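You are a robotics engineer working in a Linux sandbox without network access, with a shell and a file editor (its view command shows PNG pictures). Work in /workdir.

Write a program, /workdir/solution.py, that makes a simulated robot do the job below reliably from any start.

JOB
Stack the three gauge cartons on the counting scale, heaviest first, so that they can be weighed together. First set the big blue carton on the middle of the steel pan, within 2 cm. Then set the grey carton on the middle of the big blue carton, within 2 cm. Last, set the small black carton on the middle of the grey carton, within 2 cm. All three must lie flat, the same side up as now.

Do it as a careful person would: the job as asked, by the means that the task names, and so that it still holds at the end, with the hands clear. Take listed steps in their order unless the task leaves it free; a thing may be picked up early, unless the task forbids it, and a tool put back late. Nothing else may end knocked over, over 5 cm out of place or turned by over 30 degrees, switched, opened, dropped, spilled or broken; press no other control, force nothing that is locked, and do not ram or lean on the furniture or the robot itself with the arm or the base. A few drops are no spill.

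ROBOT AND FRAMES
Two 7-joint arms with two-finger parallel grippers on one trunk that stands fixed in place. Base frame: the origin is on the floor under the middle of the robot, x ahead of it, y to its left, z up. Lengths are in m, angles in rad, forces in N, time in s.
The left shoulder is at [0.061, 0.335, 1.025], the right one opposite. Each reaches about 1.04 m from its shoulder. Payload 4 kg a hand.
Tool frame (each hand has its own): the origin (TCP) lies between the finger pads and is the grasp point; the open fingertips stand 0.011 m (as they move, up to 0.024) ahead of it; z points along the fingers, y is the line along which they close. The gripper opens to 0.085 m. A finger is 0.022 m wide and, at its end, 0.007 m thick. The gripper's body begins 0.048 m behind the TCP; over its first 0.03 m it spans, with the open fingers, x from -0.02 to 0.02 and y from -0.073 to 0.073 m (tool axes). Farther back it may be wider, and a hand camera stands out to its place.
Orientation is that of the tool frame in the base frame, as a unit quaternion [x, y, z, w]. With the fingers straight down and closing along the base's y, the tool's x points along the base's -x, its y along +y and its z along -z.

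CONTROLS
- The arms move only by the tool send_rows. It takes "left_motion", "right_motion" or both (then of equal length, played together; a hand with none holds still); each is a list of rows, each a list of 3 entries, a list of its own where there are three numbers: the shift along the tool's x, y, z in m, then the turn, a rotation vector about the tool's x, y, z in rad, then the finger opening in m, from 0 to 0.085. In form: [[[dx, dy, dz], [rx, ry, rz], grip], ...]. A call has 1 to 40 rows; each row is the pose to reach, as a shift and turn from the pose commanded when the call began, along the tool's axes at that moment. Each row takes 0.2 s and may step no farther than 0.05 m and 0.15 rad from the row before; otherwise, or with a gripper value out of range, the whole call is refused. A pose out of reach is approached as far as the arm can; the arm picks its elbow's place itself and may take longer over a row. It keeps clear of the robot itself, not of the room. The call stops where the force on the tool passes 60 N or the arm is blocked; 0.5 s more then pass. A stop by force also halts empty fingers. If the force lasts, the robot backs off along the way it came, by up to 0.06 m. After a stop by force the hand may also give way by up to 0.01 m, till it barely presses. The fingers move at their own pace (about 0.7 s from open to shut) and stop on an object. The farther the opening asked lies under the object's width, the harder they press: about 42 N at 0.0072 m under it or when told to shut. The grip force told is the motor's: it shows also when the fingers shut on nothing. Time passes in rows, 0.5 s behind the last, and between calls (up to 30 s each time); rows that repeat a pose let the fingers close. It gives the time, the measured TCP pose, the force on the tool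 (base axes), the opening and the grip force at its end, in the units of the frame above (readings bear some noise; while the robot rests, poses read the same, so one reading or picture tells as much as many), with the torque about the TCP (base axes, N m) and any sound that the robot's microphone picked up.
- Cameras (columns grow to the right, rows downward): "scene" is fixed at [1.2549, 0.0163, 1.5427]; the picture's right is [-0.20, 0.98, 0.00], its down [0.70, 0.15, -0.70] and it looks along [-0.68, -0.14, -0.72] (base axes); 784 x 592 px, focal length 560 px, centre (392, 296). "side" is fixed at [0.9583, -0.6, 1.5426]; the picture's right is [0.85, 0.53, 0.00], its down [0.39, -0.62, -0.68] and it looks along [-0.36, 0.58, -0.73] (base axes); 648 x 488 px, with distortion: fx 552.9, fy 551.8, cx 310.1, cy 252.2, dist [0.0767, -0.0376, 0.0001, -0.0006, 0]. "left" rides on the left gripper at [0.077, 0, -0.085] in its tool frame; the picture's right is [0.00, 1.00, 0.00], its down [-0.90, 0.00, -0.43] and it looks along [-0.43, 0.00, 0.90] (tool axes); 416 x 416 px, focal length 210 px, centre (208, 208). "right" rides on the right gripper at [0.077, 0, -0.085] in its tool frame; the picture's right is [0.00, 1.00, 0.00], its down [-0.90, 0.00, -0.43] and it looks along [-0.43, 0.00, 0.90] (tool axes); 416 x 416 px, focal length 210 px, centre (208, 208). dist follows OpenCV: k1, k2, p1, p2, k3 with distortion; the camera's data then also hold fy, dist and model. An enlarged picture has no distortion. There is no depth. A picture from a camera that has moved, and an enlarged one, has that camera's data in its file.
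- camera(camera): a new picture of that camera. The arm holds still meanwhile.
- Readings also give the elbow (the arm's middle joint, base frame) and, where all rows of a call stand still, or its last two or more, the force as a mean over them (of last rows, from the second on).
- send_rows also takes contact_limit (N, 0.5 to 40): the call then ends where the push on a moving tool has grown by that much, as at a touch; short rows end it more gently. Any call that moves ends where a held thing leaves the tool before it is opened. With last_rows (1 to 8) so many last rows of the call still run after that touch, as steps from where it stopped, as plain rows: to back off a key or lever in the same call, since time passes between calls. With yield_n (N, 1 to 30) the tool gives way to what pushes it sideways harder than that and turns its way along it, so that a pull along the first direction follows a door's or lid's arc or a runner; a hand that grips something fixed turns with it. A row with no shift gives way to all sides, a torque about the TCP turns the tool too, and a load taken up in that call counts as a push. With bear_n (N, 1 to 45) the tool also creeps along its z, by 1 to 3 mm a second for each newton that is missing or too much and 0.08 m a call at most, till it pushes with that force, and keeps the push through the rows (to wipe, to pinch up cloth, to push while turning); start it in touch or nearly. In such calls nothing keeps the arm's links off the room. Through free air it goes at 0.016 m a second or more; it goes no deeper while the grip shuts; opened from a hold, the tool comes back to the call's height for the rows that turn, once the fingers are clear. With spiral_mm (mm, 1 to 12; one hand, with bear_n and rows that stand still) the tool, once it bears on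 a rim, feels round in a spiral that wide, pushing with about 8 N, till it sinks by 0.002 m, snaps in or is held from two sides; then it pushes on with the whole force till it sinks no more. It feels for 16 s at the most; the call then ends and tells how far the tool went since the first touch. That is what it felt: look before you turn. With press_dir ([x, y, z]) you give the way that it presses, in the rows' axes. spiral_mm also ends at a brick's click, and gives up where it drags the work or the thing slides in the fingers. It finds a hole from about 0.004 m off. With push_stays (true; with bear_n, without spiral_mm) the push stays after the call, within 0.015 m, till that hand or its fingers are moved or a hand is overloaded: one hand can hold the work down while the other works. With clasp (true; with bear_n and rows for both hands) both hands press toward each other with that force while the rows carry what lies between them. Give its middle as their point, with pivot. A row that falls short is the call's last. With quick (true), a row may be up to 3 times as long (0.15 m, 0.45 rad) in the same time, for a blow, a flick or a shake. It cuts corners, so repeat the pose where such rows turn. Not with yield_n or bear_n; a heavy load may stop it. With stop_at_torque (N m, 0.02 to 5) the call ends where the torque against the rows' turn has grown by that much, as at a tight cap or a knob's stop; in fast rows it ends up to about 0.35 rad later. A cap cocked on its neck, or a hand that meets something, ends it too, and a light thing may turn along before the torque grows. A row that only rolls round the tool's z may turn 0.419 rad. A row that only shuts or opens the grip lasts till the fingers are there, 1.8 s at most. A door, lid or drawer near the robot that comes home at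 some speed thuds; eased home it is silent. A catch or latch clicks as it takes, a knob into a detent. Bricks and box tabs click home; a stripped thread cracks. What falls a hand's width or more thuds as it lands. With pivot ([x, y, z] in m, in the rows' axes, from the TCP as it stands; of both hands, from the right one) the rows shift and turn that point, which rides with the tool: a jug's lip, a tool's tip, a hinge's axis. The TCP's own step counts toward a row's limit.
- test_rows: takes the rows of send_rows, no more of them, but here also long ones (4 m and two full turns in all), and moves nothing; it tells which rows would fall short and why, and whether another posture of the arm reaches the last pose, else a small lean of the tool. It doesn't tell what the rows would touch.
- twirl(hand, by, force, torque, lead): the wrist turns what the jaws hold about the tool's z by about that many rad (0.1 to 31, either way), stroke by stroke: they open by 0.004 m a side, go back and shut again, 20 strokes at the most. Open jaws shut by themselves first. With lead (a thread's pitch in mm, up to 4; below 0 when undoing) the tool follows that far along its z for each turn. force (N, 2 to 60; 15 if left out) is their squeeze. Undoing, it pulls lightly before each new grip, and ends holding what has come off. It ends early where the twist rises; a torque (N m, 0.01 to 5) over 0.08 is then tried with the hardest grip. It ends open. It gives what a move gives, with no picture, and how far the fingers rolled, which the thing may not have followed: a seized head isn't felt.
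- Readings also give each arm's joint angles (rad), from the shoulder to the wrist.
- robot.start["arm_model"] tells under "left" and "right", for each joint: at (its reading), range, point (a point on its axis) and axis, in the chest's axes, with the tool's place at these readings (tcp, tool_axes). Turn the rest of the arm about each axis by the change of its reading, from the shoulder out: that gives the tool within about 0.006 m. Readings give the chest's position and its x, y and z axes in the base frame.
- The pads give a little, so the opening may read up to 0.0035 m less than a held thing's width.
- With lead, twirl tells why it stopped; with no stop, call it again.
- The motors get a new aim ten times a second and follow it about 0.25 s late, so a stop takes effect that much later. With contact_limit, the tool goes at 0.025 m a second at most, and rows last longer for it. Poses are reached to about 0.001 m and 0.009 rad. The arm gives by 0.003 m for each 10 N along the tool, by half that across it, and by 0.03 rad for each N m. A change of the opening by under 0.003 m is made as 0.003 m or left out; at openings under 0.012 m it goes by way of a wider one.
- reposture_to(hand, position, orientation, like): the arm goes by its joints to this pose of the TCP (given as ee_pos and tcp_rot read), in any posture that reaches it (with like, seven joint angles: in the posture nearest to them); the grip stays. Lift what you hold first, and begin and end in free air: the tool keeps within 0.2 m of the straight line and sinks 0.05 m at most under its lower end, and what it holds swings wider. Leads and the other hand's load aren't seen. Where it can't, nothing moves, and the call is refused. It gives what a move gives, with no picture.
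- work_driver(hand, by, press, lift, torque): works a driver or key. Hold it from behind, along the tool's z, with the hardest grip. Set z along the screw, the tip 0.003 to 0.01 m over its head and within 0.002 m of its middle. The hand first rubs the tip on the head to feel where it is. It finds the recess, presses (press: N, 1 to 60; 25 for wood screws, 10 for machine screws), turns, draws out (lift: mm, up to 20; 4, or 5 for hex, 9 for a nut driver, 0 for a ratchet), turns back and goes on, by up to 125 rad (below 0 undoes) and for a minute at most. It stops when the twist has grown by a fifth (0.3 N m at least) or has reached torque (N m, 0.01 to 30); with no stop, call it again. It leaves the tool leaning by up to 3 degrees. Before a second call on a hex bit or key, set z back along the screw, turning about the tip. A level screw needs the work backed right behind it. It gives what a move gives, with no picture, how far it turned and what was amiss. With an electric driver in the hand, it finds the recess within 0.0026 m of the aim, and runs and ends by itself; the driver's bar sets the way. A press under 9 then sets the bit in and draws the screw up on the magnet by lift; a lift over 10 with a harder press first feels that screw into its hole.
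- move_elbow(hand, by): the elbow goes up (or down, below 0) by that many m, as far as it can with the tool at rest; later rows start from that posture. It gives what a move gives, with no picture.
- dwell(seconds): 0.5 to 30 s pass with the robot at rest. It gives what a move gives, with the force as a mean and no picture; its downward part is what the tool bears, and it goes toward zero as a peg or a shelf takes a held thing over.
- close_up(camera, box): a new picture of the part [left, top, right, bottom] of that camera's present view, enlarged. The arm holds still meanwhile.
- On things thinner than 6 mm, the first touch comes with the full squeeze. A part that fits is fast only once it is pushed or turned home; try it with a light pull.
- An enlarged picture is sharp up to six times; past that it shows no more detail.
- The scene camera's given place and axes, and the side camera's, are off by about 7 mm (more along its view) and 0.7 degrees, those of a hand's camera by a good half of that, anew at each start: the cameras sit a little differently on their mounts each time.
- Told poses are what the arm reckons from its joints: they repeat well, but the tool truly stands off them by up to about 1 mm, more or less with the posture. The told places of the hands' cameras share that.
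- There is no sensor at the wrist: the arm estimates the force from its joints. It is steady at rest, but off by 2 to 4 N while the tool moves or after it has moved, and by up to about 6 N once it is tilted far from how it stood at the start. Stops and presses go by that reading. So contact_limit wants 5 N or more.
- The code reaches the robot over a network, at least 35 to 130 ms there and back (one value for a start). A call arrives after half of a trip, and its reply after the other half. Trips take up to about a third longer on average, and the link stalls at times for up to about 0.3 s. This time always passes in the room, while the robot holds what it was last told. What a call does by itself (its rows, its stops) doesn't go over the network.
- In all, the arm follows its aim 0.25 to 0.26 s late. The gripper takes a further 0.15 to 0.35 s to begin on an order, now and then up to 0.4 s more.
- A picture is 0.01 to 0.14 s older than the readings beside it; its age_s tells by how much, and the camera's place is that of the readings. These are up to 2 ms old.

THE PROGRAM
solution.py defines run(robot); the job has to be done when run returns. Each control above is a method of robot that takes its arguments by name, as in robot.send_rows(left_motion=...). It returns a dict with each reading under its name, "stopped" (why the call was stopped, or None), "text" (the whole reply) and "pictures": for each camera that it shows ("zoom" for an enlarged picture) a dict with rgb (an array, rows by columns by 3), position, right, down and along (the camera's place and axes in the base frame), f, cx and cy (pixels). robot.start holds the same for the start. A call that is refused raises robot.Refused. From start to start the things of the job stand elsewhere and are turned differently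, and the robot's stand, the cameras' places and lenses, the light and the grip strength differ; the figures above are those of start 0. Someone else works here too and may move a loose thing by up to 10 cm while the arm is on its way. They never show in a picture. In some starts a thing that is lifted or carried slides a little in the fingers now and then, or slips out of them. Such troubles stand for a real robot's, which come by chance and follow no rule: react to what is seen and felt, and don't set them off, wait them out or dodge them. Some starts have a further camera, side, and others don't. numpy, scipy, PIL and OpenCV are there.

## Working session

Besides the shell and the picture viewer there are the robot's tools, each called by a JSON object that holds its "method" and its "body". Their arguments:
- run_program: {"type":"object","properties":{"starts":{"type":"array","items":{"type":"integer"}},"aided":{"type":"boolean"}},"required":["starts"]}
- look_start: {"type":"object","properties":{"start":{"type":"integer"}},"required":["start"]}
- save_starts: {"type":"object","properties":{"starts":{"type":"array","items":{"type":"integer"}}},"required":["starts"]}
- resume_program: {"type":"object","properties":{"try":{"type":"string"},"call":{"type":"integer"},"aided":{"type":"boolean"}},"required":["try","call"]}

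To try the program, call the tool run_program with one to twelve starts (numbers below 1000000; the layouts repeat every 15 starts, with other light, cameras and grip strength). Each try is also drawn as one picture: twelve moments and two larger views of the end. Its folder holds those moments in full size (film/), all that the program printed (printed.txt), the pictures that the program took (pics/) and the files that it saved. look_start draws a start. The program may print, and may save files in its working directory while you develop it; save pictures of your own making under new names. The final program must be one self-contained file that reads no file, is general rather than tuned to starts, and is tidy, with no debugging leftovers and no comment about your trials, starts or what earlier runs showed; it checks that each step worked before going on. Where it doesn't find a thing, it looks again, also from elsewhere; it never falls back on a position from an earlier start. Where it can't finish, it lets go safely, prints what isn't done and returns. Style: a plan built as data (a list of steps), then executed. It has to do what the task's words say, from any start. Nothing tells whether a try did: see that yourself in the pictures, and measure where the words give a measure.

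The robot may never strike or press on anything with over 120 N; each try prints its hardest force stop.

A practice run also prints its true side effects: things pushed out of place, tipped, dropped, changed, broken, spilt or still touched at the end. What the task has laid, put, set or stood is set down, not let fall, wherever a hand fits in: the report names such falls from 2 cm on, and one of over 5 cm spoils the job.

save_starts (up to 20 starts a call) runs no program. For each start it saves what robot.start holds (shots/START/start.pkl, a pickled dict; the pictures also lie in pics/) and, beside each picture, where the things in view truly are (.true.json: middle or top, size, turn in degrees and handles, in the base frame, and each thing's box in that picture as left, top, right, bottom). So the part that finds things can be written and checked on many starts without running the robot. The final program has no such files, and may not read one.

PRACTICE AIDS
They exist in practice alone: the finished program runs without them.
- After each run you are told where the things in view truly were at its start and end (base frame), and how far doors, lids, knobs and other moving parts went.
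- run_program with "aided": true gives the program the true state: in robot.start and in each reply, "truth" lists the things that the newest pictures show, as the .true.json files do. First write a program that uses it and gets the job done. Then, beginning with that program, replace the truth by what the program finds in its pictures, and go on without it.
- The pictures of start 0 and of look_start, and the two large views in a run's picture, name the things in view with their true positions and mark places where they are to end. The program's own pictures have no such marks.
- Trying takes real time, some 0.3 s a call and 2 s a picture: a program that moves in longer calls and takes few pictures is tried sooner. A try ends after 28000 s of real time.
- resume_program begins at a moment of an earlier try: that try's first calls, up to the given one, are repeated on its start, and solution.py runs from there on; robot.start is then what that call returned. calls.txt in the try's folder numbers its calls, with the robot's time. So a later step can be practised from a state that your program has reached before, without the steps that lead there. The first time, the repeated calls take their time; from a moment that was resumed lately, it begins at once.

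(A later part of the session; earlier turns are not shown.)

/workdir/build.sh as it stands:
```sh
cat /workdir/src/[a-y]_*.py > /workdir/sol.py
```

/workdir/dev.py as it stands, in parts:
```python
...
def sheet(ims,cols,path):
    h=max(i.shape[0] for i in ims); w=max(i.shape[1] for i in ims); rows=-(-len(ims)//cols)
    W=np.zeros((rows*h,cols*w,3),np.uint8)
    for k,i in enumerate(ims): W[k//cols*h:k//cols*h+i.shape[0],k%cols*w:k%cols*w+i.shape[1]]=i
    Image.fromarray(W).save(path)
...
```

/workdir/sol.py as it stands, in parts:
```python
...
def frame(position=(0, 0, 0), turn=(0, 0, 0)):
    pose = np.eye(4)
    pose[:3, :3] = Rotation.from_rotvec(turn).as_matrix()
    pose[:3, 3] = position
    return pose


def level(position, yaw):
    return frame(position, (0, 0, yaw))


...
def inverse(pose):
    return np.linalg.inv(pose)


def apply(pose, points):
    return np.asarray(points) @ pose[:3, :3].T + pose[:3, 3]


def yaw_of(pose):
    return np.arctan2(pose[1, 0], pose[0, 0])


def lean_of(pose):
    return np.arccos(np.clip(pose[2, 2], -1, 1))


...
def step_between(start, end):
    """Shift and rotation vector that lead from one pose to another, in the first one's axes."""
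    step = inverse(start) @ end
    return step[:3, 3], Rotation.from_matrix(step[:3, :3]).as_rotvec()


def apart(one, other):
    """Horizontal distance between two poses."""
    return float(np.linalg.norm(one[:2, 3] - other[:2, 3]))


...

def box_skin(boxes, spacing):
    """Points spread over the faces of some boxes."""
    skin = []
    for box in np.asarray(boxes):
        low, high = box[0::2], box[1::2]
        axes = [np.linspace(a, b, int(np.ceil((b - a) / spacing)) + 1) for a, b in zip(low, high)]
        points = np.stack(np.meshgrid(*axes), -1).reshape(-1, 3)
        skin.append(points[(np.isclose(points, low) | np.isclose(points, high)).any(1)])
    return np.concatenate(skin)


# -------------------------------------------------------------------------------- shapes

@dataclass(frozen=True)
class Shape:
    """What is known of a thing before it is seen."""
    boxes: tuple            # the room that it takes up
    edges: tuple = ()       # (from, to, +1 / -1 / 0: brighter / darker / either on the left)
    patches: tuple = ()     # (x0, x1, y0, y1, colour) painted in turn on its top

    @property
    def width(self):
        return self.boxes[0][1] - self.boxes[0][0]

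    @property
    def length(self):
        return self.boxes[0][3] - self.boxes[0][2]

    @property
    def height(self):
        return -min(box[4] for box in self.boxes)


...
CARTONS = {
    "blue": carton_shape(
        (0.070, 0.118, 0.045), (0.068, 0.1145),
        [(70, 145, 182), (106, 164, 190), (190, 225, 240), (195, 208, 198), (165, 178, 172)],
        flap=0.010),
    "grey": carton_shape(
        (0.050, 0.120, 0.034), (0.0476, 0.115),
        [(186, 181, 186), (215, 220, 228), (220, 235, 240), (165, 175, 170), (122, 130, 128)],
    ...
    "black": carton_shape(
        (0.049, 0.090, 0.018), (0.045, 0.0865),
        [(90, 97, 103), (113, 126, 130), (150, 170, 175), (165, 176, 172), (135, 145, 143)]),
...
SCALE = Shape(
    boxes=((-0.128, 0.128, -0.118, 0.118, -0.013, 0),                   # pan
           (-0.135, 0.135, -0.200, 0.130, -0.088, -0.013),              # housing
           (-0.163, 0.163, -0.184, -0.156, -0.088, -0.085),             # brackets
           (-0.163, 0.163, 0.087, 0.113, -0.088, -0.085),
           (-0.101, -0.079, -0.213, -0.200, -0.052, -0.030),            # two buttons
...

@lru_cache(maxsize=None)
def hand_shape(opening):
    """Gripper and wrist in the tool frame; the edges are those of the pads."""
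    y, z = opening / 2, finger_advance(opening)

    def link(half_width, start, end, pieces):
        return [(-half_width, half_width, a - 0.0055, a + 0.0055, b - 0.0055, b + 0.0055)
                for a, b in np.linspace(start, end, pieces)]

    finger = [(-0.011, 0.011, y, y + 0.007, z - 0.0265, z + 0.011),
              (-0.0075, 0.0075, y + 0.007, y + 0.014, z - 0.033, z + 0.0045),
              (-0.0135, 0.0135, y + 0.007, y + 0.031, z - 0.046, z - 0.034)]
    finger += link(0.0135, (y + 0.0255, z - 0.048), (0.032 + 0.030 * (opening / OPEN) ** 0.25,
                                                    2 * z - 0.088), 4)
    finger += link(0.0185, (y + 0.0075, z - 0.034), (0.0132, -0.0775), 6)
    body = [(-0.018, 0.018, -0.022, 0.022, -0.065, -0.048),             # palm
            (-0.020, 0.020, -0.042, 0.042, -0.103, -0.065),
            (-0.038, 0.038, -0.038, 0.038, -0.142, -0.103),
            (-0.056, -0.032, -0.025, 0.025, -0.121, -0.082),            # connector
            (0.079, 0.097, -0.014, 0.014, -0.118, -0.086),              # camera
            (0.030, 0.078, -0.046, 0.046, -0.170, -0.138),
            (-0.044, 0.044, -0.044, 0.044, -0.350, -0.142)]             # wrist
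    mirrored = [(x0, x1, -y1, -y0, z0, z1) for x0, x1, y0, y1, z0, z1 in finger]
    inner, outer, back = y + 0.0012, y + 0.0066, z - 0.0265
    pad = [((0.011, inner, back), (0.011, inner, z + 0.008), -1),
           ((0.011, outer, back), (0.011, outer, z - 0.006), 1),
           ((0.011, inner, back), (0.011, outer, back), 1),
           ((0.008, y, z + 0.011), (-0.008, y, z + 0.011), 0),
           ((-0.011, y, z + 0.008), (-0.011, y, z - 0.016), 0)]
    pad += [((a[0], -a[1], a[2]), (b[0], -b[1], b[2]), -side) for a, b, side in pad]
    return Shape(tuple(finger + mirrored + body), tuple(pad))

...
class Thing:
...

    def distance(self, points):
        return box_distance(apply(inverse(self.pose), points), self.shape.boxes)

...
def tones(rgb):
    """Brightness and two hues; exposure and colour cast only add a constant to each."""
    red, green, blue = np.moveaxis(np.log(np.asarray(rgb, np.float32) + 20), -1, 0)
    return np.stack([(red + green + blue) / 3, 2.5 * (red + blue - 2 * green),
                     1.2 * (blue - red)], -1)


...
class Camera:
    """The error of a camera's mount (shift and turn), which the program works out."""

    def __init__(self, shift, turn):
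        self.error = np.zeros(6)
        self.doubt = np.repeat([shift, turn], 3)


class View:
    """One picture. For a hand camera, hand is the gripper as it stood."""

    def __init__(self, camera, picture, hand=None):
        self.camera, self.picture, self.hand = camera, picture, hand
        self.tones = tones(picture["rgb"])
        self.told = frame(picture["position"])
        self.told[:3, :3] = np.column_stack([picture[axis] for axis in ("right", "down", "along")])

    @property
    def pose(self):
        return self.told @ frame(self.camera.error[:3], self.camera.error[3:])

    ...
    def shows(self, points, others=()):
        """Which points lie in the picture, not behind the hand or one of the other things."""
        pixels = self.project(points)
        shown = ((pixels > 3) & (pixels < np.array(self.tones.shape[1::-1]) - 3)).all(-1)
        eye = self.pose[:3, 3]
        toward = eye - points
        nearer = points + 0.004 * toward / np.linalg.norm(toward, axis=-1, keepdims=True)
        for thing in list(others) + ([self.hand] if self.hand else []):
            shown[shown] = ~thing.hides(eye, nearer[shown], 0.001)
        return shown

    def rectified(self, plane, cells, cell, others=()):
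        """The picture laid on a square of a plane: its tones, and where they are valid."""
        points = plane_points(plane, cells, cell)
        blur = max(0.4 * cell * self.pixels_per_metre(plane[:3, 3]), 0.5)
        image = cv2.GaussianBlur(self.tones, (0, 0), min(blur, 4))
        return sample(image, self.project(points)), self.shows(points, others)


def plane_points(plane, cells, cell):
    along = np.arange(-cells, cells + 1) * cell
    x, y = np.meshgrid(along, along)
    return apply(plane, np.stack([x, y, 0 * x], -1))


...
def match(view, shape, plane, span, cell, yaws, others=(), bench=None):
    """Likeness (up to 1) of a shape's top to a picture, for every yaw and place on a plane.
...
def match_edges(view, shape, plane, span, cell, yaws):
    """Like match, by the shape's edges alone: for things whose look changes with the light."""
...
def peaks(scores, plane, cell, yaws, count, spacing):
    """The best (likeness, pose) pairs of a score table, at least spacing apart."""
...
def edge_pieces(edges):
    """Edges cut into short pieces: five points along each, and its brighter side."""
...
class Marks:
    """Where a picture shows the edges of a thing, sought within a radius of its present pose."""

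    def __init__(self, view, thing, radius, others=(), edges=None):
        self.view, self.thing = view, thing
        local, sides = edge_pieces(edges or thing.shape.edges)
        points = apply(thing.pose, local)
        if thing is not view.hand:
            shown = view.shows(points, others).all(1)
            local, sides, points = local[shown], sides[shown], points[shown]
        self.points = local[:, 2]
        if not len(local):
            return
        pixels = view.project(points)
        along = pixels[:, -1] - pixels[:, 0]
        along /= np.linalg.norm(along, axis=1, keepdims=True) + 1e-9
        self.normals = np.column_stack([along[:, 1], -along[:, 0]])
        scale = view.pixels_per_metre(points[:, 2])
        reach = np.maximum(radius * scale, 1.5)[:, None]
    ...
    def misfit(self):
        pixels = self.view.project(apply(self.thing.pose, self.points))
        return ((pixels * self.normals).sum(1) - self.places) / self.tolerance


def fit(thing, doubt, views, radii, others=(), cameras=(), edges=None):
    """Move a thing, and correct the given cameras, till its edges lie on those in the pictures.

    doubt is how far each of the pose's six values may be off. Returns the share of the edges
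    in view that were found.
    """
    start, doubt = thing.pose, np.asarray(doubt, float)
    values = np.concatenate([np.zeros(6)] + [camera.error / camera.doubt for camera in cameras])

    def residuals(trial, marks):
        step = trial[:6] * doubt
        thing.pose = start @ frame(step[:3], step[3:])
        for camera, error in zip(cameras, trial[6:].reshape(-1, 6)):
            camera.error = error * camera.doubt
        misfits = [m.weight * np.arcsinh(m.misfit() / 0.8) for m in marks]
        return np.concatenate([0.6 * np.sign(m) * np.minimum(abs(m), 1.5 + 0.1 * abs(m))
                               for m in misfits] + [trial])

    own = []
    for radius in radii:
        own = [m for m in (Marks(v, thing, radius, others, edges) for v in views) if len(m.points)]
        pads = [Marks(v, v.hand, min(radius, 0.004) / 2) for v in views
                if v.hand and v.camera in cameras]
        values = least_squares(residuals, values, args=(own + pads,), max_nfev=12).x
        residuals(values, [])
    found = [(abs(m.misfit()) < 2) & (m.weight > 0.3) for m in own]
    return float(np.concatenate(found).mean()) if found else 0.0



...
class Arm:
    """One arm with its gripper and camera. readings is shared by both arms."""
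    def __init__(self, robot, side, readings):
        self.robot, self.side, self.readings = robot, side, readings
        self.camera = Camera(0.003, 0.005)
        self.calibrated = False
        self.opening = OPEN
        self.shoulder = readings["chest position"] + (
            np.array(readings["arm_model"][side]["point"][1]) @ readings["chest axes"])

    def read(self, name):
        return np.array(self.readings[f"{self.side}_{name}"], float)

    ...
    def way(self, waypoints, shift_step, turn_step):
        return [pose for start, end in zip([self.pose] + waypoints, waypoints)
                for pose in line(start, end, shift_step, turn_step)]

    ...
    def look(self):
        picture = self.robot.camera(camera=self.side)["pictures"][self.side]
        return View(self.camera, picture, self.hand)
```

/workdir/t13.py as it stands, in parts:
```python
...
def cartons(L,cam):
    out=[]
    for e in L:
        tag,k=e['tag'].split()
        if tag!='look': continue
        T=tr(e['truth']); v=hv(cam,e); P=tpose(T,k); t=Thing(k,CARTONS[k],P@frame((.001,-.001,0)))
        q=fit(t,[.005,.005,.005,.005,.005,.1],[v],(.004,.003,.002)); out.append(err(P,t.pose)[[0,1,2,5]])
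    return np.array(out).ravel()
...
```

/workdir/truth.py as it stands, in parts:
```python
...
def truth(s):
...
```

View /workdir/pics/a.png

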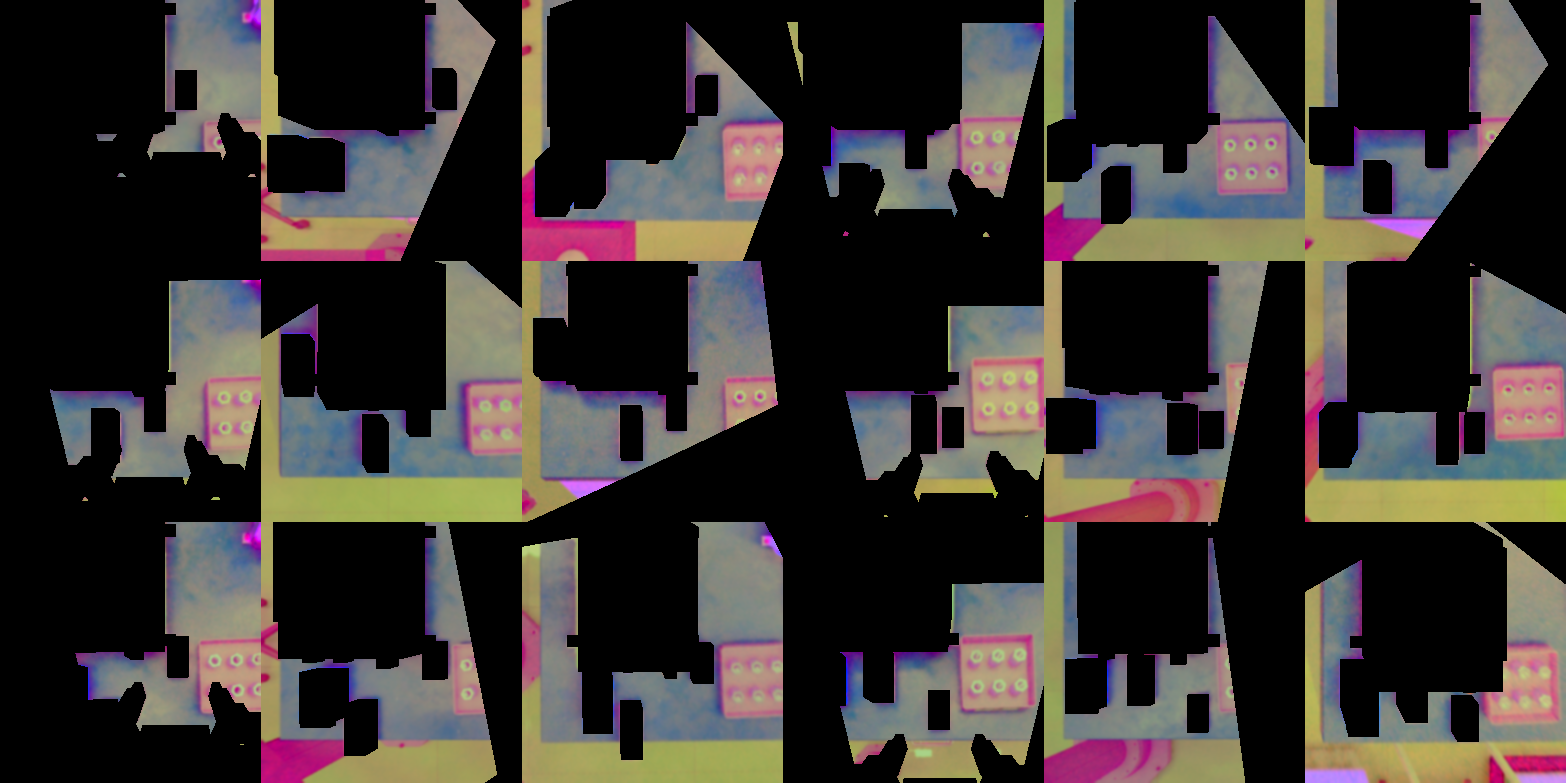

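```bash
cd /workdir; python - <<'E'
import re
a=open('src/a_head.py').read()
a=a.replace('''    """Gripper and wrist in the tool frame; the edges are those of the pads."""''','''    """Gripper and wrist in the tool frame; the first box is a pad."""''')
i=a.index('    inner, outer, back = y + 0.0012'); j=a.index('@dataclass\nclass Thing')
a=a[:i]+'    return Shape(tuple(finger + mirrored + body))\n\n\n'+a[j:]
a=a.replace('(0.050, 0.120, 0.034), (0.0476, 0.115)','(0.050, 0.120, 0.034), (0.0484, 0.117)').replace('(0.049, 0.090, 0.018), (0.045, 0.0865)','(0.049, 0.090, 0.018), (0.0454, 0.0872)')
i=a.index('def box_skin'); j=a.index('# -------------------------------------------------------------------------------- shapes')
a=a[:i]+'''@lru_cache(maxsize=None)
def box_skin(boxes):
    """Points spread over the faces of some boxes, more densely on the small ones."""
    skin = []
    for box in np.asarray(boxes):
        low, high = box[0::2], box[1::2]
        spacing = np.clip((high - low).min() / 3, 0.006, 0.015)
        axes = [np.linspace(a, b, int(np.ceil((b - a) / spacing)) + 1) for a, b in zip(low, high)]
        points = np.stack(np.meshgrid(*axes), -1).reshape(-1, 3)
        skin.append(points[(np.isclose(points, low) | np.isclose(points, high)).any(1)])
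    return np.concatenate(skin)


'''+a[j:]
a=a.replace('''    def distance(self, points):
        return box_distance''','''    @property
    def middle(self):
        return self.pose[:3, 3]

    @property
    def skin(self):
        return apply(self.pose, box_skin(self.shape.boxes))

    def distance(self, points):
        return box_distance''')
open('src/a_head.py','w').write(a)

b=open('src/b_vision.py').read()
b=b.replace('''    """The error of a camera's mount (shift and turn), which the program works out."""

    def __init__(self, shift, turn):
        self.error = np.zeros(6)
        self.doubt = np.repeat([shift, turn], 3)
''','''    """What the program works out about a camera: its mount's error and the bench's tones."""

    def __init__(self, shift, turn):
        self.doubt = np.repeat([shift, turn], 3)
        self.error = np.zeros(6)
        self.bench = None
''')
b=b.replace('''    """One picture. For a hand camera, hand is the gripper as it stood."""

    def __init__(self, camera, picture, hand=None):
        self.camera, self.picture, self.hand = camera, picture, hand''','''    """One picture, with the parts of the robot that may stand in its way."""

    def __init__(self, camera, picture, blockers):
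        self.camera, self.picture, self.blockers = camera, picture, blockers''')
b=b.replace("not behind the hand or one of","not behind the robot or one of").replace("list(others) + ([self.hand] if self.hand else [])","list(others) + self.blockers")
b=b.replace('''    def __init__(self, view, thing, radius, others=(), edges=None):
        self.view, self.thing = view, thing
        local, sides = edge_pieces(edges or thing.shape.edges)
        points = apply(thing.pose, local)
        if thing is not view.hand:
            shown = view.shows(points, others).all(1)
            local, sides, points = local[shown], sides[shown], points[shown]
''','''    def __init__(self, view, thing, radius, others):
        self.view, self.thing = view, thing
        local, sides = edge_pieces(thing.shape.edges)
        points = apply(thing.pose, local)
        shown = view.shows(points, others).all(1)
        local, sides, points = local[shown], sides[shown], points[shown]
''')
i=b.index('def fit(')
b=b[:i]+'''def fit(thing, doubt, views, radii, others=(), camera=None):
    """Move a thing, or else correct a camera, till the thing's edges lie on those in the pictures.

    doubt is how far each of the six values may be off. Returns the share of the edges in view
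    that were found.
    """
    start, values, marks = thing.pose, np.zeros(6) if camera is None else camera.error / doubt, []

    def residuals(trial):
        step = trial * doubt
        if camera is None:
            thing.pose = start @ frame(step[:3], step[3:])
        else:
            camera.error = step
        misfits = [m.weight * np.arcsinh(m.misfit() / 0.8) for m in marks]
        return np.concatenate([0.6 * np.sign(m) * np.minimum(abs(m), 1.5 + 0.1 * abs(m))
                               for m in misfits] + [trial])

    for radius in radii:
        marks = [m for m in (Marks(v, thing, radius, others) for v in views) if len(m.points)]
        values = least_squares(residuals, values, max_nfev=12).x
        residuals(values)
    found = [(abs(m.misfit()) < 2) & (m.weight > 0.3) for m in marks]
    return float(np.concatenate(found).mean()) if found else 0.0


def calibrate(camera, views):
    """Correct a hand camera's mount so that its rays to the same features meet."""
    detector, features = cv2.SIFT_create(contrastThreshold=0.02, enable_precise_upscale=True), []
    for view in views:
        picture = view.picture
        grey = cv2.cvtColor(np.asarray(picture["rgb"], np.uint8), cv2.COLOR_RGB2GRAY)
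        spots, looks = detector.detectAndCompute(grey, None)
        if len(spots) > 10:
            pixels = np.array([spot.pt for spot in spots]) + 0.5 - (picture["cx"], picture["cy"])
            features.append((view, np.column_stack([pixels / picture["f"], np.ones(len(spots))]), looks))

    def meeting(view, rays, other_view, other_rays):
        one, other = view.pose, other_view.pose
        rays, other_rays = rays @ one[:3, :3].T, other_rays @ other[:3, :3].T
        base, normal = other[:3, 3] - one[:3, 3], np.cross(rays, other_rays)
        spread = np.linalg.norm(normal, axis=1) + 1e-9
        depth = (np.cross(base, other_rays) * normal).sum(1) / spread ** 2
        return normal @ base / spread, depth, spread

    pairs = []
    for (view, rays, looks), (other_view, other_rays, other_looks) in itertools.combinations(features, 2):
        same = [best for best, second in cv2.BFMatcher().knnMatch(looks, other_looks, k=2)
                if best.distance < 0.7 * second.distance]
        ones, others = rays[[m.queryIdx for m in same]], other_rays[[m.trainIdx for m in same]]
        gap, depth, spread = meeting(view, ones, other_view, others)
        sound = (abs(gap) < 0.01) & (depth > 0.15) & (depth < 0.7) & (spread > 0.1)
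        pairs.append((0.002 * depth[sound], (view, ones[sound], other_view, others[sound])))

    def residuals(trial):
        camera.error = trial * camera.doubt
        return np.concatenate([meeting(*pair)[0] / noise for noise, pair in pairs] + [trial])

    residuals(least_squares(residuals, camera.error / camera.doubt, loss="cauchy").x)
'''
open('src/b_vision.py','w').write(b)
c=open('src/c_arm.py').read()
c=c.replace("View(self.camera, picture, self.hand)","View(self.camera, picture, [self.hand])").replace("        self.calibrated = False\n","")
open('src/c_arm.py','w').write(c)
E
cat > src/d_scene.py <<'E'

# --------------------------------------------------------------------------------- scene

def turns(step, reach=180):
    return np.radians(np.arange(-reach, reach + (reach < 180), step))


def locate_scale(views, centre, span, cell, heights):
    """The (likeness, pose) of the scale that suits all the views best."""
    yaws, found = turns(3), []
    for z in heights:
        plane = level((*centre[:2], z), 0)
        scores = np.mean([match_edges(view, SCALE, plane, span, cell, yaws) for view in views], 0)
        found += peaks(scores, plane, cell, yaws, 1, span)
    return max(found, key=lambda sight: sight[0])


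class Bench:
    """A map of the bench round the scale: how far it goes, and what unknown things lie on it."""
    CELL, CELLS, CLUTTER_HEIGHT = 0.0025, 200, 0.023

    def __init__(self, scale):
        self.plane = scale.pose @ frame((0, -0.15, -SCALE.height))
        self.height = self.plane[2, 3]
        self.points = plane_points(self.plane, self.CELLS, self.CELL)
        self.near_scale = scale.distance(self.points) < 0.12
        self.strangeness = np.full(self.near_scale.shape, np.inf)
        self.to_edge = self.to_clutter = None

    def learn_tones(self, views, things):
        seen = [view.rectified(self.plane, self.CELLS, self.CELL, things) for view in views]
        near = np.concatenate([image[valid & self.near_scale] for image, valid in seen])
        if len(near) > 500:
            views[0].camera.bench = np.median(near, axis=0)

    def update(self, views, things):
        """Where one of the views shows bare bench, nothing lies; what none shows stays as it was."""
        fresh = np.full(self.near_scale.shape, np.inf)
        for view in views:
            image, valid = view.rectified(self.plane, self.CELLS, self.CELL, things)
            odd = np.linalg.norm((image - view.camera.bench) * (0.3, 1, 1.2), axis=-1)
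            valid = ndimage.binary_erosion(valid, iterations=2)
            fresh[valid] = np.minimum(fresh, ndimage.median_filter(odd, 3))[valid]
        self.strangeness = np.where(np.isfinite(fresh), fresh, self.strangeness)
        for thing in things:
            self.strangeness[thing.distance(self.points) < 0.004] = np.inf
        if self.to_edge is None:
            self.outline_bench()
        clutter = np.isfinite(self.strangeness) & (self.strangeness > 0.21) & (self.to_edge > 0.005)
        clutter = ndimage.binary_opening(clutter, np.ones((5, 5)))
        self.to_clutter = self.CELL * np.maximum(ndimage.distance_transform_edt(~clutter) - 0.5, 0)

    def outline_bench(self):
        parts, _ = ndimage.label(ndimage.binary_opening(self.strangeness < 0.15, np.ones((7, 7))))
        bare = np.isin(parts, np.unique(parts[self.near_scale & (parts > 0)]))
        inside = np.zeros(bare.shape, np.uint8)
        if bare.any():
            cv2.fillConvexPoly(inside, cv2.convexHull(np.argwhere(bare.T).astype(np.int32)), 1)
        self.to_edge = self.CELL * ndimage.distance_transform_edt(inside)

    def at(self, table, points):
        cells = apply(inverse(self.plane), points)[:, 1::-1] / self.CELL + self.CELLS
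        return table[tuple(np.clip(np.round(cells).astype(int), 0, 2 * self.CELLS).T)]

    def distance(self, points):
        above = np.maximum(points[:, 2] - self.height - self.CLUTTER_HEIGHT, 0)
        return np.hypot(self.at(self.to_clutter, points), above)


class Scene:
    """Where the scale and the cartons are, as far as the pictures have shown it."""

    def __init__(self, scale):
        self.scale, self.bench, self.cartons = scale, Bench(scale), {}

    def things(self, without=None):
        return [self.scale] + [carton for name, carton in self.cartons.items() if name != without]

    def clearance(self, points, without=None):
        """Least distance of some points from the scale, the cartons and unknown things."""
        points = points[points[:, 2] < self.scale.middle[2] + 0.15]
        return min(thing.distance(points).min(initial=0.1)
                   for thing in self.things(without) + [self.bench])

    def align(self, view):
        """Correct a fixed camera's mount by how it shows the scale."""
        yaws, pose = turns(2, 2), self.scale.pose
        (_, seen), = peaks(match_edges(view, SCALE, pose, 0.04, 0.003, yaws), pose, 0.003, yaws, 1, 0.05)
        view.camera.error[:3] += (pose[:3, 3] - seen[:3, 3]) @ view.told[:3, :3]
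        fit(self.scale, view.camera.doubt, [view], (0.008, 0.005, 0.003, 0.003), camera=view.camera)

    def sightings(self, name, view, centre, span, bottoms, count=1):
        """The best (likeness, pose) pairs for a carton that lies at one of the given heights."""
        shape, yaws, found = CARTONS[name], turns(7.5), []
        for bottom in bottoms:
            plane = level((*centre[:2], bottom + shape.height), 0)
            scores = match(view, shape, plane, span, 0.003, yaws, self.things(name), view.camera.bench)
            found += peaks(scores, plane, 0.003, yaws, count, 0.04)
        return sorted(found, key=lambda sight: -sight[0])[:count]

    def guesses(self, name, views):
        """Likely poses of a carton anywhere round the scale, the best first."""
        bottoms = (self.bench.height, self.scale.middle[2] + 0.03)
        found = [sight for view in views
                 for sight in self.sightings(name, view, self.bench.plane[:3, 3], 0.5, bottoms, 4)]
        poses = []
        for likeness, pose in sorted(found, key=lambda sight: -sight[0]):
            if likeness > 0.4 and all(apart(pose, other) > 0.06 for other in poses):
                poses.append(pose)
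        return poses

    def resting_heights(self, name):
        return [self.bench.height] + [thing.middle[2] for thing in self.things(name)]

    def measure(self, name, view, guess, span=0.012, earlier=()):
        """The carton near a guessed pose, measured by its edges, or None if it is not there."""
        shape, others, yaws = CARTONS[name], self.things(name), turns(2.5, 10)
        scores = match(view, shape, guess, span, 0.0015, yaws, others)
        (likeness, pose), = peaks(scores, guess, 0.0015, yaws, 1, span)
        carton, views = Thing(name, shape, pose), [view, *earlier]
        share = fit(carton, (0.004, 0.004, 0.008, 0.1, 0.1, 0.05), views, (0.005, 0.003, 0.002), others)
        bottom = carton.middle[2] - shape.height
        rest = min(self.resting_heights(name), key=lambda z: abs(z - bottom))
        if abs(rest - bottom) < 0.007 and lean_of(carton.pose) < 0.13:
            carton.pose = level(carton.middle + (0, 0, rest - bottom), yaw_of(carton.pose))
            fit(carton, (0.004, 0.004, 0.0003, 0.001, 0.001, 0.05), views, (0.004, 0.002), others)
        self.last = (likeness, share)
        return carton if likeness > 0.4 and share > 0.6 else None

    def seek(self, name, view, centre, span):
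        """Like measure, where the carton may have any turn and lie at any height."""
        top = max(self.resting_heights(name))
        bottoms = np.arange(self.bench.height, top + 0.01, SCALE.height / 5)
        (likeness, pose), = self.sightings(name, view, centre, span, bottoms)
        return self.measure(name, view, pose) if likeness > 0.45 else None

    def shown_share(self, carton, view):
        x0, x1, y0, y1, _ = carton.shape.patches[0]
        top = np.stack(np.meshgrid(np.linspace(x0, x1, 6), np.linspace(y0, y1, 10), [0]), -1)
        return view.shows(apply(carton.pose, top.reshape(-1, 3)), self.things(carton.name)).mean()

    def track(self, name, view):
        """Bring a known carton's pose up to date if the view shows it; forget it if it is gone."""
        known = self.cartons[name]
        if self.shown_share(known, view) > 0.6:
            seen = self.measure(name, view, known.pose) or self.seek(name, view, known.middle, 0.12)
            if seen:
                self.cartons[name] = seen
            else:
                del self.cartons[name]
E
sh build.sh
cat > tl.py <<'E'
from sol import *
from truth import *
from dev import sheet
import time,sys,pickle
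np.set_printoptions(precision=1,suppress=True,linewidth=200)
def tpose(T,k):
    t=T[k]
    if k=='pan': return level(t['top'],np.radians(t['yaw']))
    return level([*t['centre'][:2],t['foot_top_z'][1]],np.radians(t['yaw']))@frame((0,.004 if k=='blue' else 0,0))
def tr(lst):
    T={}
    for t in lst:
        if t['name']=='gauge carton': h=min(t['size']); T['blue' if h>.04 else 'grey' if h>.026 else 'black']=t
        if t['name']=='counting scale pan': T['pan']=t
    return T
def hv(cam,e,side='right'):
    r=e['reading']; T=frame(r[side+'_ee_pos'],Rotation.from_quat(r[side+'_tcp_rot']).as_rotvec())
    return View(cam,e['pic'],[Thing('hand',hand_shape(round(r[side+'_width'],4)),T)])
def err(P,Q):
    s,t=step_between(P,Q); return np.r_[s*1000,np.degrees(t)]
def fixed(d):
    parts=[p for h in('left','right') for p in Arm(None,h,d).parts]
    return [View(Camera(.006,.009),d['pictures'][c],parts) for c in('scene','side') if c in d['pictures']]
def benchpic(b):
    o=np.zeros(b.strangeness.shape+(3,),np.uint8); f=np.isfinite(b.strangeness)
    o[f]=np.clip(b.strangeness[f]*500,0,255)[:,None]; o[~f]=(0,0,90); o[b.to_clutter==0]=(255,0,0); o[(b.to_edge>0)&(b.to_edge<.004)]=(0,255,0)
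    return o[::-1]
E
cat > t16.py <<'E'
from tl import *
ims=[]
for s in (1,3,5,9,11,13):
    L=pickle.load(open(f'runs/005_start{s}/log.pkl','rb')); T=truth(s); P=tpose(T,'pan'); t0=time.time()
    F=fixed(start(s)); sc,G=locate_scale(F[:1],(.7,0),.75,.007,np.arange(.76,1.06,.04)); t1=time.time()
    cam=Camera(.003,.005); V=[hv(cam,e) for e in L if e['tag'].startswith('cal')]
    sc2,G2=locate_scale(V[1:3],G[:3,3],.2,.005,G[2,3]+np.arange(-.15,.151,.015)); t2=time.time()
    calibrate(cam,V); scale=Thing('scale',SCALE,G2); q=fit(scale,(.01,.01,.01,.0003,.0003,.03),V,(.012,.008,.004,.003,.003)); t3=time.time()
    print(s,round(sc,2),err(P,G)[[0,1,2,5]],round(sc2,2),err(P,G2)[[0,1,2,5]],round(q,2),err(P,scale.pose)[[0,1,2,5]],np.diff([t0,t1,t2,t3]))
    S=Scene(scale); S.bench.learn_tones(V[:3],[scale])
    for v in F: S.align(v); S.bench.learn_tones([v],[scale])
    t4=time.time()
    for k in CARTONS:
        g=S.guesses(k,F); S.cartons[k]=Thing(k,CARTONS[k],g[0]); print('   ',k,len(g),err(tpose(T,k),g[0])[[0,1,2,5]],end='')
    t5=time.time(); S.bench.update(V[:3]+F,S.things()); t6=time.time(); ims.append(benchpic(S.bench)); print(np.diff([t3,t4,t5,t6]))
    for e in L:
        tag,k=e['tag'].split()
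        if tag!='look': continue
        v=hv(cam,e); t0=time.time(); c=S.seek(k,v,S.cartons[k].middle,.12); print('   ',k,np.array(S.last)*100,c and err(tpose(T,k),c.pose),round(time.time()-t0,1),end=' | ')
        for o in list(S.cartons): S.last=(0,0); S.track(o,v); print(o,np.array(S.last)*100,o in S.cartons and err(tpose(T,o),S.cartons[o].pose)[[0,1,2]],end=' ')
        S.bench.update([v],S.things()); print()
    ims.append(benchpic(S.bench))
sheet(ims,4,'pics/a.png')
E
time python t16.py
```

```text
1 0.75 [-5.  9. -8.  0.] 0.82 [ 0.  4. -8.  0.] 0.97 [ 1.2  0.3 -0.4 -0. ] [5.2 6.4 0.4]
    blue 4 [ 2.2 -4.7 -0.4  0. ]    grey 7 [ 1.2  3.3 -0.4  0. ]    black 5 [ 1.2 -3.7 -0.4  0. ][ 2.7 11.4  2.2]
    blue [85.9 97.8] [ 1.7  1.1 -0.4 -0.  -0.  -0.8] 0.6 | blue [85.9 97.8] [ 1.7  1.1 -0.4] grey [ 79.4 100. ] [-0.2 -0.1 -0.4] black [0 0] [ 1.2 -3.7 -0.4] 
    grey [82.2 93.3] [ 0.3  0.1 -0.4  0.   0.  -0.5] 0.5 | blue [88.5 97.7] [ 2.4  1.1 -0.4] grey [82.6 96.7] [ 0.3  0.1 -0.4] black [0 0] [ 1.2 -3.7 -0.4] 
    black [90.1 96.9] [ 0.8  0.5 -0.4  0.  -0.   0.2] 0.5 | blue [0 0] [ 2.4  1.1 -0.4] grey [0 0] [ 0.3  0.1 -0.4] black [90.1 96.9] [ 0.8  0.5 -0.4] 
3 0.71 [19.8 18.4 32.   0. ] 0.8 [2.1 0.7 2.  0. ] 0.94 [-0.2 -0.3 -0.8 -0.1] [4.3 6.1 0.5]
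    blue 3 [-0.3 -3.  -3.8  0. ]    grey 6 [-0.3  1.  -0.8  0. ]    black 5 [-2.5 -2.5 -0.8  0. ][ 2.8 11.8  2.3]
    blue [82.9 97.8] [ 0.2  0.3 -3.7 -0.   0.  -0.3] 0.6 | blue [82.4 95.7] [ 0.2  0.2 -3.7] grey [0 0] [-0.3  1.  -0.8] black [ 75.9 100. ] [-1.9 -0.8 -0.8] 
    grey [82.6 90. ] [-1.  -0.2 -0.8  0.   0.  -0.5] 0.5 | blue [82.4 93.5] [-0.   1.6 -3.8] grey [82.6 90. ] [-1.  -0.2 -0.8] black [ 72.4 100. ] [-1.4 -1.  -0.8] 
    black [ 74.7 100. ] [-0.8  0.  -0.8  0.  -0.  -1.9] 0.5 | blue [0 0] [-0.   1.6 -3.8] grey [0 0] [-1.  -0.2 -0.8] black [74.7 93.3] [-1.   0.1 -0.8] 
5 0.68 [ 4.2 -7.1 -8.   0. ] 0.71 [ 0.7  3.5 -8.   0. ] 0.93 [1.4 1.2 0.1 0.3] [3.6 7.  0.5]
    blue 2 [ 4.9  2.8 -2.9  0. ]    grey 7 [2.1 5.4 0.1 0. ]    black 7 [1.4 4.7 0.1 0. ][ 2.7 11.5  2.3]
    blue [87.2 95.7] [ 2.2  3.2 -2.8  0.  -0.   0.1] 0.6 | blue [87.3 95.7] [ 2.2  3.2 -2.8] grey [0 0] [2.1 5.4 0.1] black [0 0] [1.4 4.7 0.1] 
    grey [ 82.7 100. ] [ 1.6  2.5  0.1  0.  -0.  -0.2] 0.6 | blue [83.9 93.2] [ 1.5  3.9 -2.9] grey [ 82.6 100. ] [1.6 2.5 0.1] black [ 86.4 100. ] [0.3 2.6 0.1] 
    black [87.4 96.7] [ 0.7  2.   0.1  0.  -0.   1.3] 0.5 | blue [0 0] [ 1.5  3.9 -2.9] grey [79.2 95. ] [3.  1.8 0.1] black [ 87.2 100. ] [0.7 2.  0.1] 
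9 0.72 [ 4.9 -6.4 -8.   0. ] 0.75 [ 1.4 -2.8  7.   0. ] 0.92 [ 0.5 -0.2 -0.8 -0.1] [4.3 6.9 0.6]
    blue 3 [ 1.7 -2.9 -0.8  0. ]    grey 5 [ 1.  -3.8 -0.8  0. ]    black 7 [-2.6 -0.3 -0.8  0. ][ 3.  12.1  2.4]
    blue [84.8 91.3] [ 0.5  1.  -0.8  0.   0.  -0.8] 0.6 | blue [84.4 91.3] [ 0.5  1.  -0.8] grey [0 0] [ 1.  -3.8 -0.8] black [0 0] [-2.6 -0.3 -0.8] 
    grey [ 81. 100.] [-0.2 -0.3 -0.8  0.  -0.  -0.3] 0.5 | blue [0 0] [ 0.5  1.  -0.8] grey [ 81.5 100. ] [-0.2 -0.3 -0.8] black [89.5 90.6] [-0.8 -0.  -0.8] 
    black [91.3 87.5] [-0.2  0.3 -0.8  0.  -0.  -2.1] 0.5 | blue [0 0] [ 0.5  1.  -0.8] grey [81.9 92.6] [ 0.   0.4 -0.8] black [91.4 87.5] [-0.2  0.2 -0.8] 
11 0.68 [19.8 -1.4 32.  -3. ] 0.7 [ -1.4  -1.4 -13.    0. ] 0.92 [0.5 0.1 0.3 0.3] [4.  6.4 0.5]
    blue 3 [3.4 1.  0.3 0. ]    grey 6 [ 3.4 -6.3  0.3  0. ]    black 7 [-2.3 -0.7 -2.7  0. ][ 2.8 11.4  2.4]
    blue [ 86.4 100. ] [ 2.3  1.2  0.4  0.   0.  -0.3] 0.6 | blue [ 86.4 100. ] [2.3 1.2 0.4] grey [0 0] [ 3.4 -6.3  0.3] black [ 83.8 100. ] [ 0.9  1.2 -2.7] 
    grey [ 82.5 100. ] [ 0.2  0.1  0.3  0.   0.  -0.1] 0.6 | blue [ 88.3 100. ] [2.  1.1 0.4] grey [ 82.5 100. ] [0.2 0.1 0.3] black [ 84.2 100. ] [ 0.9  1.8 -2.7] 
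    black [86.6 96.9] [ 1.1  0.3 -2.7 -0.  -0.  -0.5] 0.5 | blue [0 0] [2.  1.1 0.4] grey [0 0] [0.2 0.1 0.3] black [ 85.6 100. ] [ 1.   0.3 -2.7] 
13 0.74 [19.1 -2.1 32.  -3. ] 0.73 [-2.1 -2.1  2.   0. ] 0.93 [ 0.4 -0.1 -0.8  0.1] [3.9 6.3 0.6]
    blue 3 [ 4.9  1.5 -0.8  0. ]    grey 6 [ 2.8  1.9 -0.8  0. ]    black 6 [ 2.1 -0.2 -0.8  0. ][ 2.7 11.4  2.3]
    blue [83.8 97.8] [ 2.2  1.8 -0.7  0.   0.  -0.5] 0.6 | blue [83.8 97.8] [ 2.3  1.8 -0.7] grey [78.2 96.3] [ 0.1  0.7 -0.7] black [0 0] [ 2.1 -0.2 -0.8] 
    grey [ 78.2 100. ] [ 0.3  0.5 -0.7  0.   0.  -0.2] 0.5 | blue [88.2 95.5] [ 2.5  1.8 -0.7] grey [ 78.3 100. ] [ 0.3  0.5 -0.7] black [0 0] [ 2.1 -0.2 -0.8] 
    black [ 90.1 100. ] [ 1.7  0.4 -0.7  0.  -0.  -0.4] 0.5 | blue [0 0] [ 2.5  1.8 -0.7] grey [ 79.5 100. ] [ 2.   0.6 -0.8] black [ 90.1 100. ] [ 1.7  0.4 -0.7] 
real	3m5.650s
user	3m49.497s
sys	0m1.311s
```

View /workdir/pics/a.png

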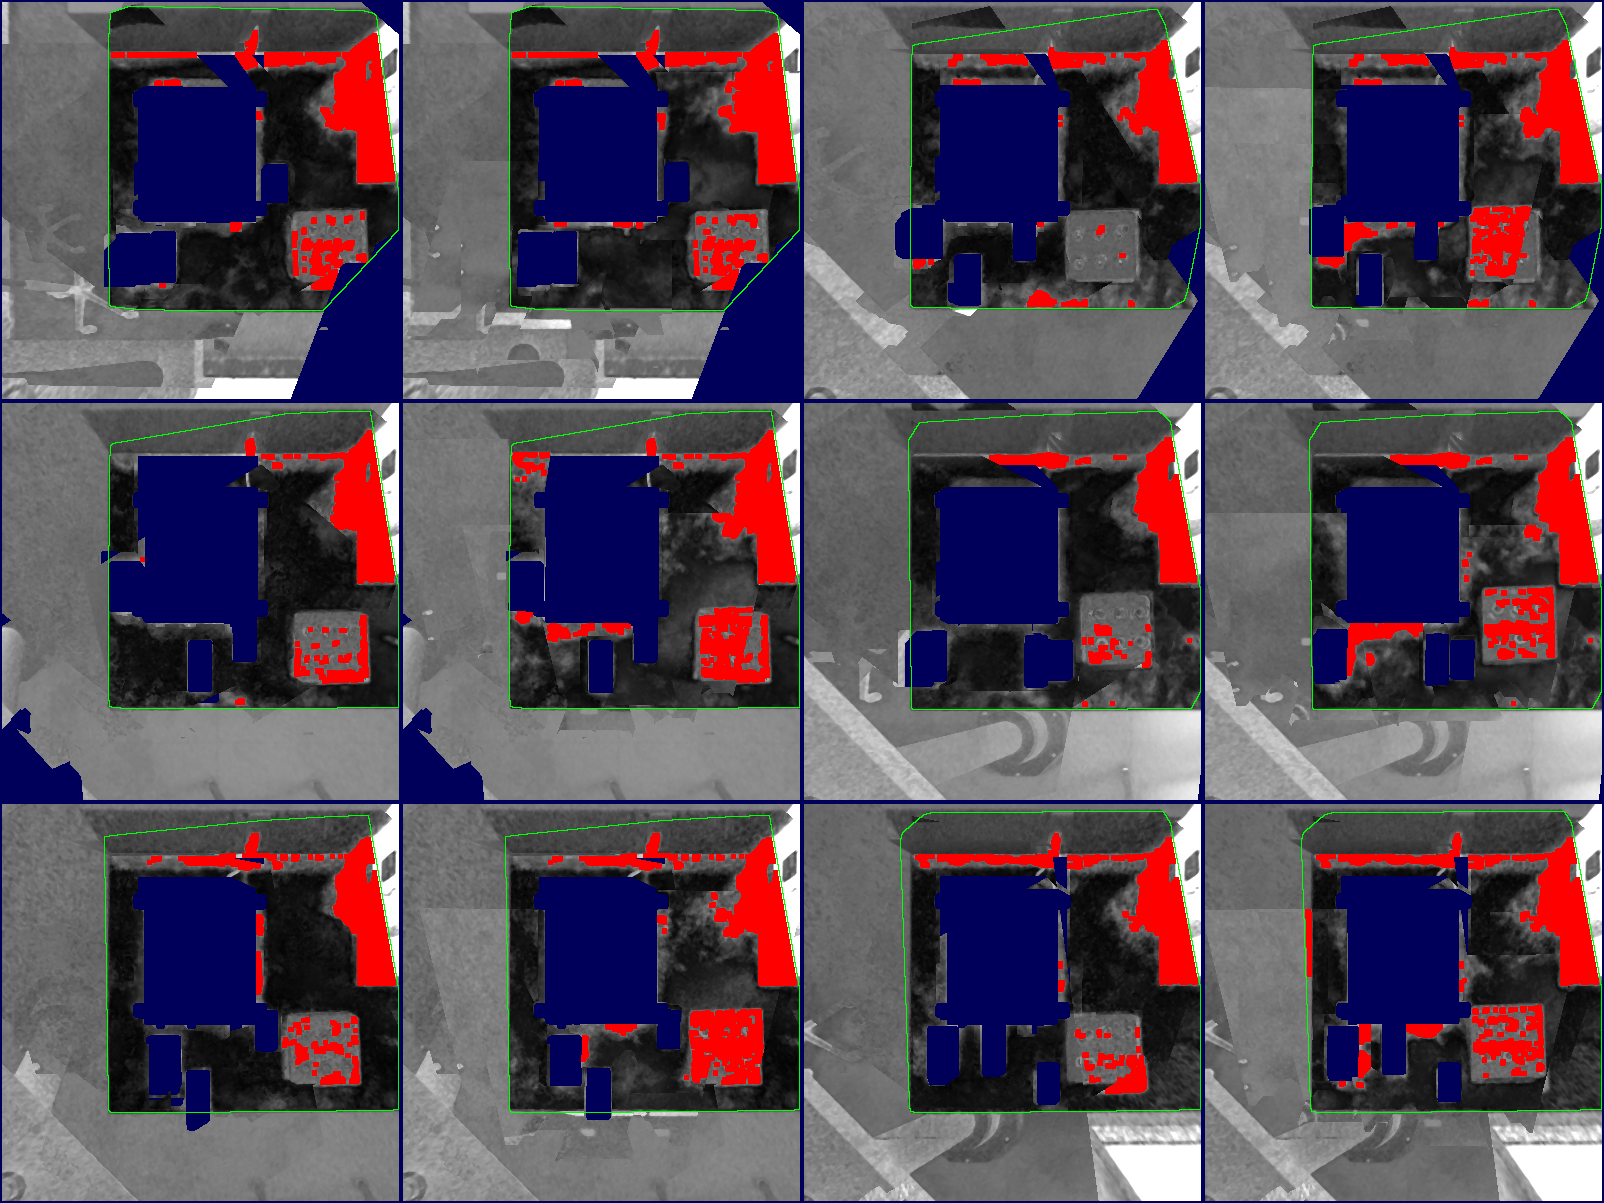

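```bash
cd /workdir; cat > t17.py <<'E'
from tl import *
import os
if not os.path.exists('bench.pkl'):
  D={}
  for s in (1,3,5,9,11,13):
    L=pickle.load(open(f'runs/005_start{s}/log.pkl','rb')); T=truth(s); P=tpose(T,'pan')
    F=fixed(start(s)); cam=Camera(.003,.005); V=[hv(cam,e) for e in L]; calibrate(cam,V[:-3])
    S=Scene(Thing('scale',SCALE,P))
    for k in CARTONS: S.cartons[k]=Thing(k,CARTONS[k],tpose(T,k))
    for v in F: S.align(v)
    t=[t for e in L for t in e['truth'] if t['name']=='grey counting tray'][0]
    tray=Thing('tray',Shape(((-.085,.085,-.085,.085,-.02,0),)),level([*t['centre'][:2],.82],np.radians(t['yaw'])))
    D[s]=(S,V,F,tray)
  pickle.dump(D,open('bench.pkl','wb'))
D=pickle.load(open('bench.pkl','rb')); ims=[]
for s,(S,V,F,tray) in D.items():
    b=S.bench; b.learn_tones(V[:3],[S.scale]); loc=apply(inverse(S.scale.pose),b.points)
    A=np.zeros((250,250,3),np.uint8); B=A.copy()
    for v in V[-3:]:
        im,valid=v.rectified(b.plane,b.CELLS,b.CELL,S.things()); valid=ndimage.binary_erosion(valid,iterations=2); d=cv2.blur(im,(3,3))-v.camera.bench
        bench=valid&(loc[...,0]>-.2)&(loc[...,0]<.33)&(loc[...,1]>-.39)&(loc[...,1]<.05)&(tray.distance(b.points)>.015)
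        for m,c in ((bench,1),(valid&(tray.distance(b.points+[0,0,.01])<-.004),0),(valid&((loc[...,0]<-.27)|(loc[...,1]<-.45)),2)):
            x=np.clip(125+d[m,0]*100,0,249).astype(int)
            for I,k in((A,1),(B,2)):
                h=np.zeros((250,250)); np.add.at(h,(np.clip(125-d[m,k]*250,0,249).astype(int),x),1); I[...,c]=np.maximum(I[...,c],np.clip(np.log1p(h)*90,0,255))
    for I in(A,B):
        for g in(25,75,125,175,225): I[g,::3]=I[::3,g]=90
    ims+=[A,B]
sheet(ims[0::2]+ims[1::2],6,'pics/a.png')
E
time python t17.py
```

```text
real	0m15.993s
user	0m18.846s
sys	0m1.091s
```

View /workdir/pics/a.png

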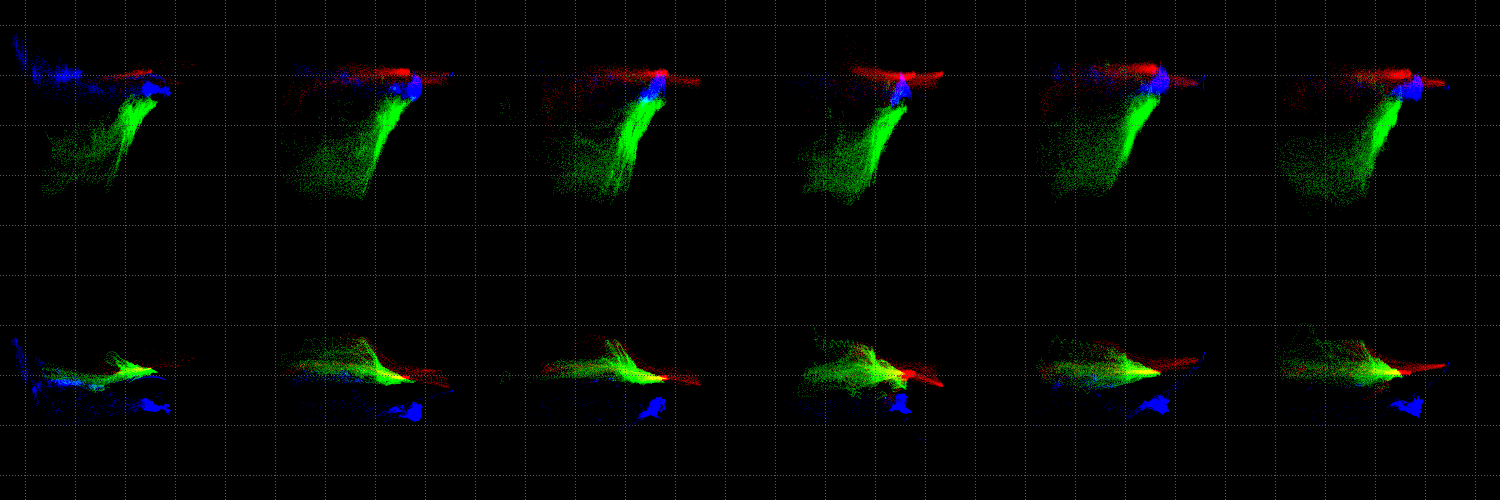

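```bash
cd /workdir; python - <<'E'
d=open('src/d_scene.py').read()
d=d.replace('''            odd = np.linalg.norm((image - view.camera.bench) * (0.3, 1, 1.2), axis=-1)
            valid = ndimage.binary_erosion(valid, iterations=2)
            fresh[valid] = np.minimum(fresh, ndimage.median_filter(odd, 3))[valid]
''','''            bright, pink, blue = np.moveaxis(cv2.blur(image, (3, 3)) - view.camera.bench, -1, 0)
            odd = np.maximum(pink - 0.1 * bright - 0.7 * np.minimum(blue + 0.02, 0), blue - 0.15)
            valid = ndimage.binary_erosion(valid, iterations=2)
            fresh[valid] = np.minimum(fresh, odd)[valid]
''')
d=d.replace("self.strangeness > 0.21) & (self.to_edge > 0.005)","self.strangeness > 0.11) & (self.to_edge > 0.005)").replace("clutter = ndimage.binary_opening(clutter, np.ones((5, 5)))","clutter = ndimage.binary_fill_holes(ndimage.binary_opening(clutter, np.ones((4, 4))))").replace("self.strangeness < 0.15","self.strangeness < 0.07")
open('src/d_scene.py','w').write(d)
t=open('tl.py').read().replace("b.strangeness[f]*500","b.strangeness[f]*700+70"); open('tl.py','w').write(t)
E
sh build.sh; cat > t18.py <<'E'
from tl import *
D=pickle.load(open('bench.pkl','rb')); ims=[]
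for s,(S,V,F,tray) in D.items():
    b=S.bench; b.learn_tones(V[:3],[S.scale]); b.update(V[:-3],S.things())
    def show():
        o=benchpic(b); o[(abs(tray.distance(b.points+[0,0,.01]))<.001)[::-1]]=(255,255,0); ims.append(o)
    show()
    for v in V[-3:]: b.update([v],S.things())
    show()
sheet(ims,4,'pics/a.png')
E
time python t18.py
```

```text
real	0m23.642s
user	0m33.898s
sys	0m1.287s
```

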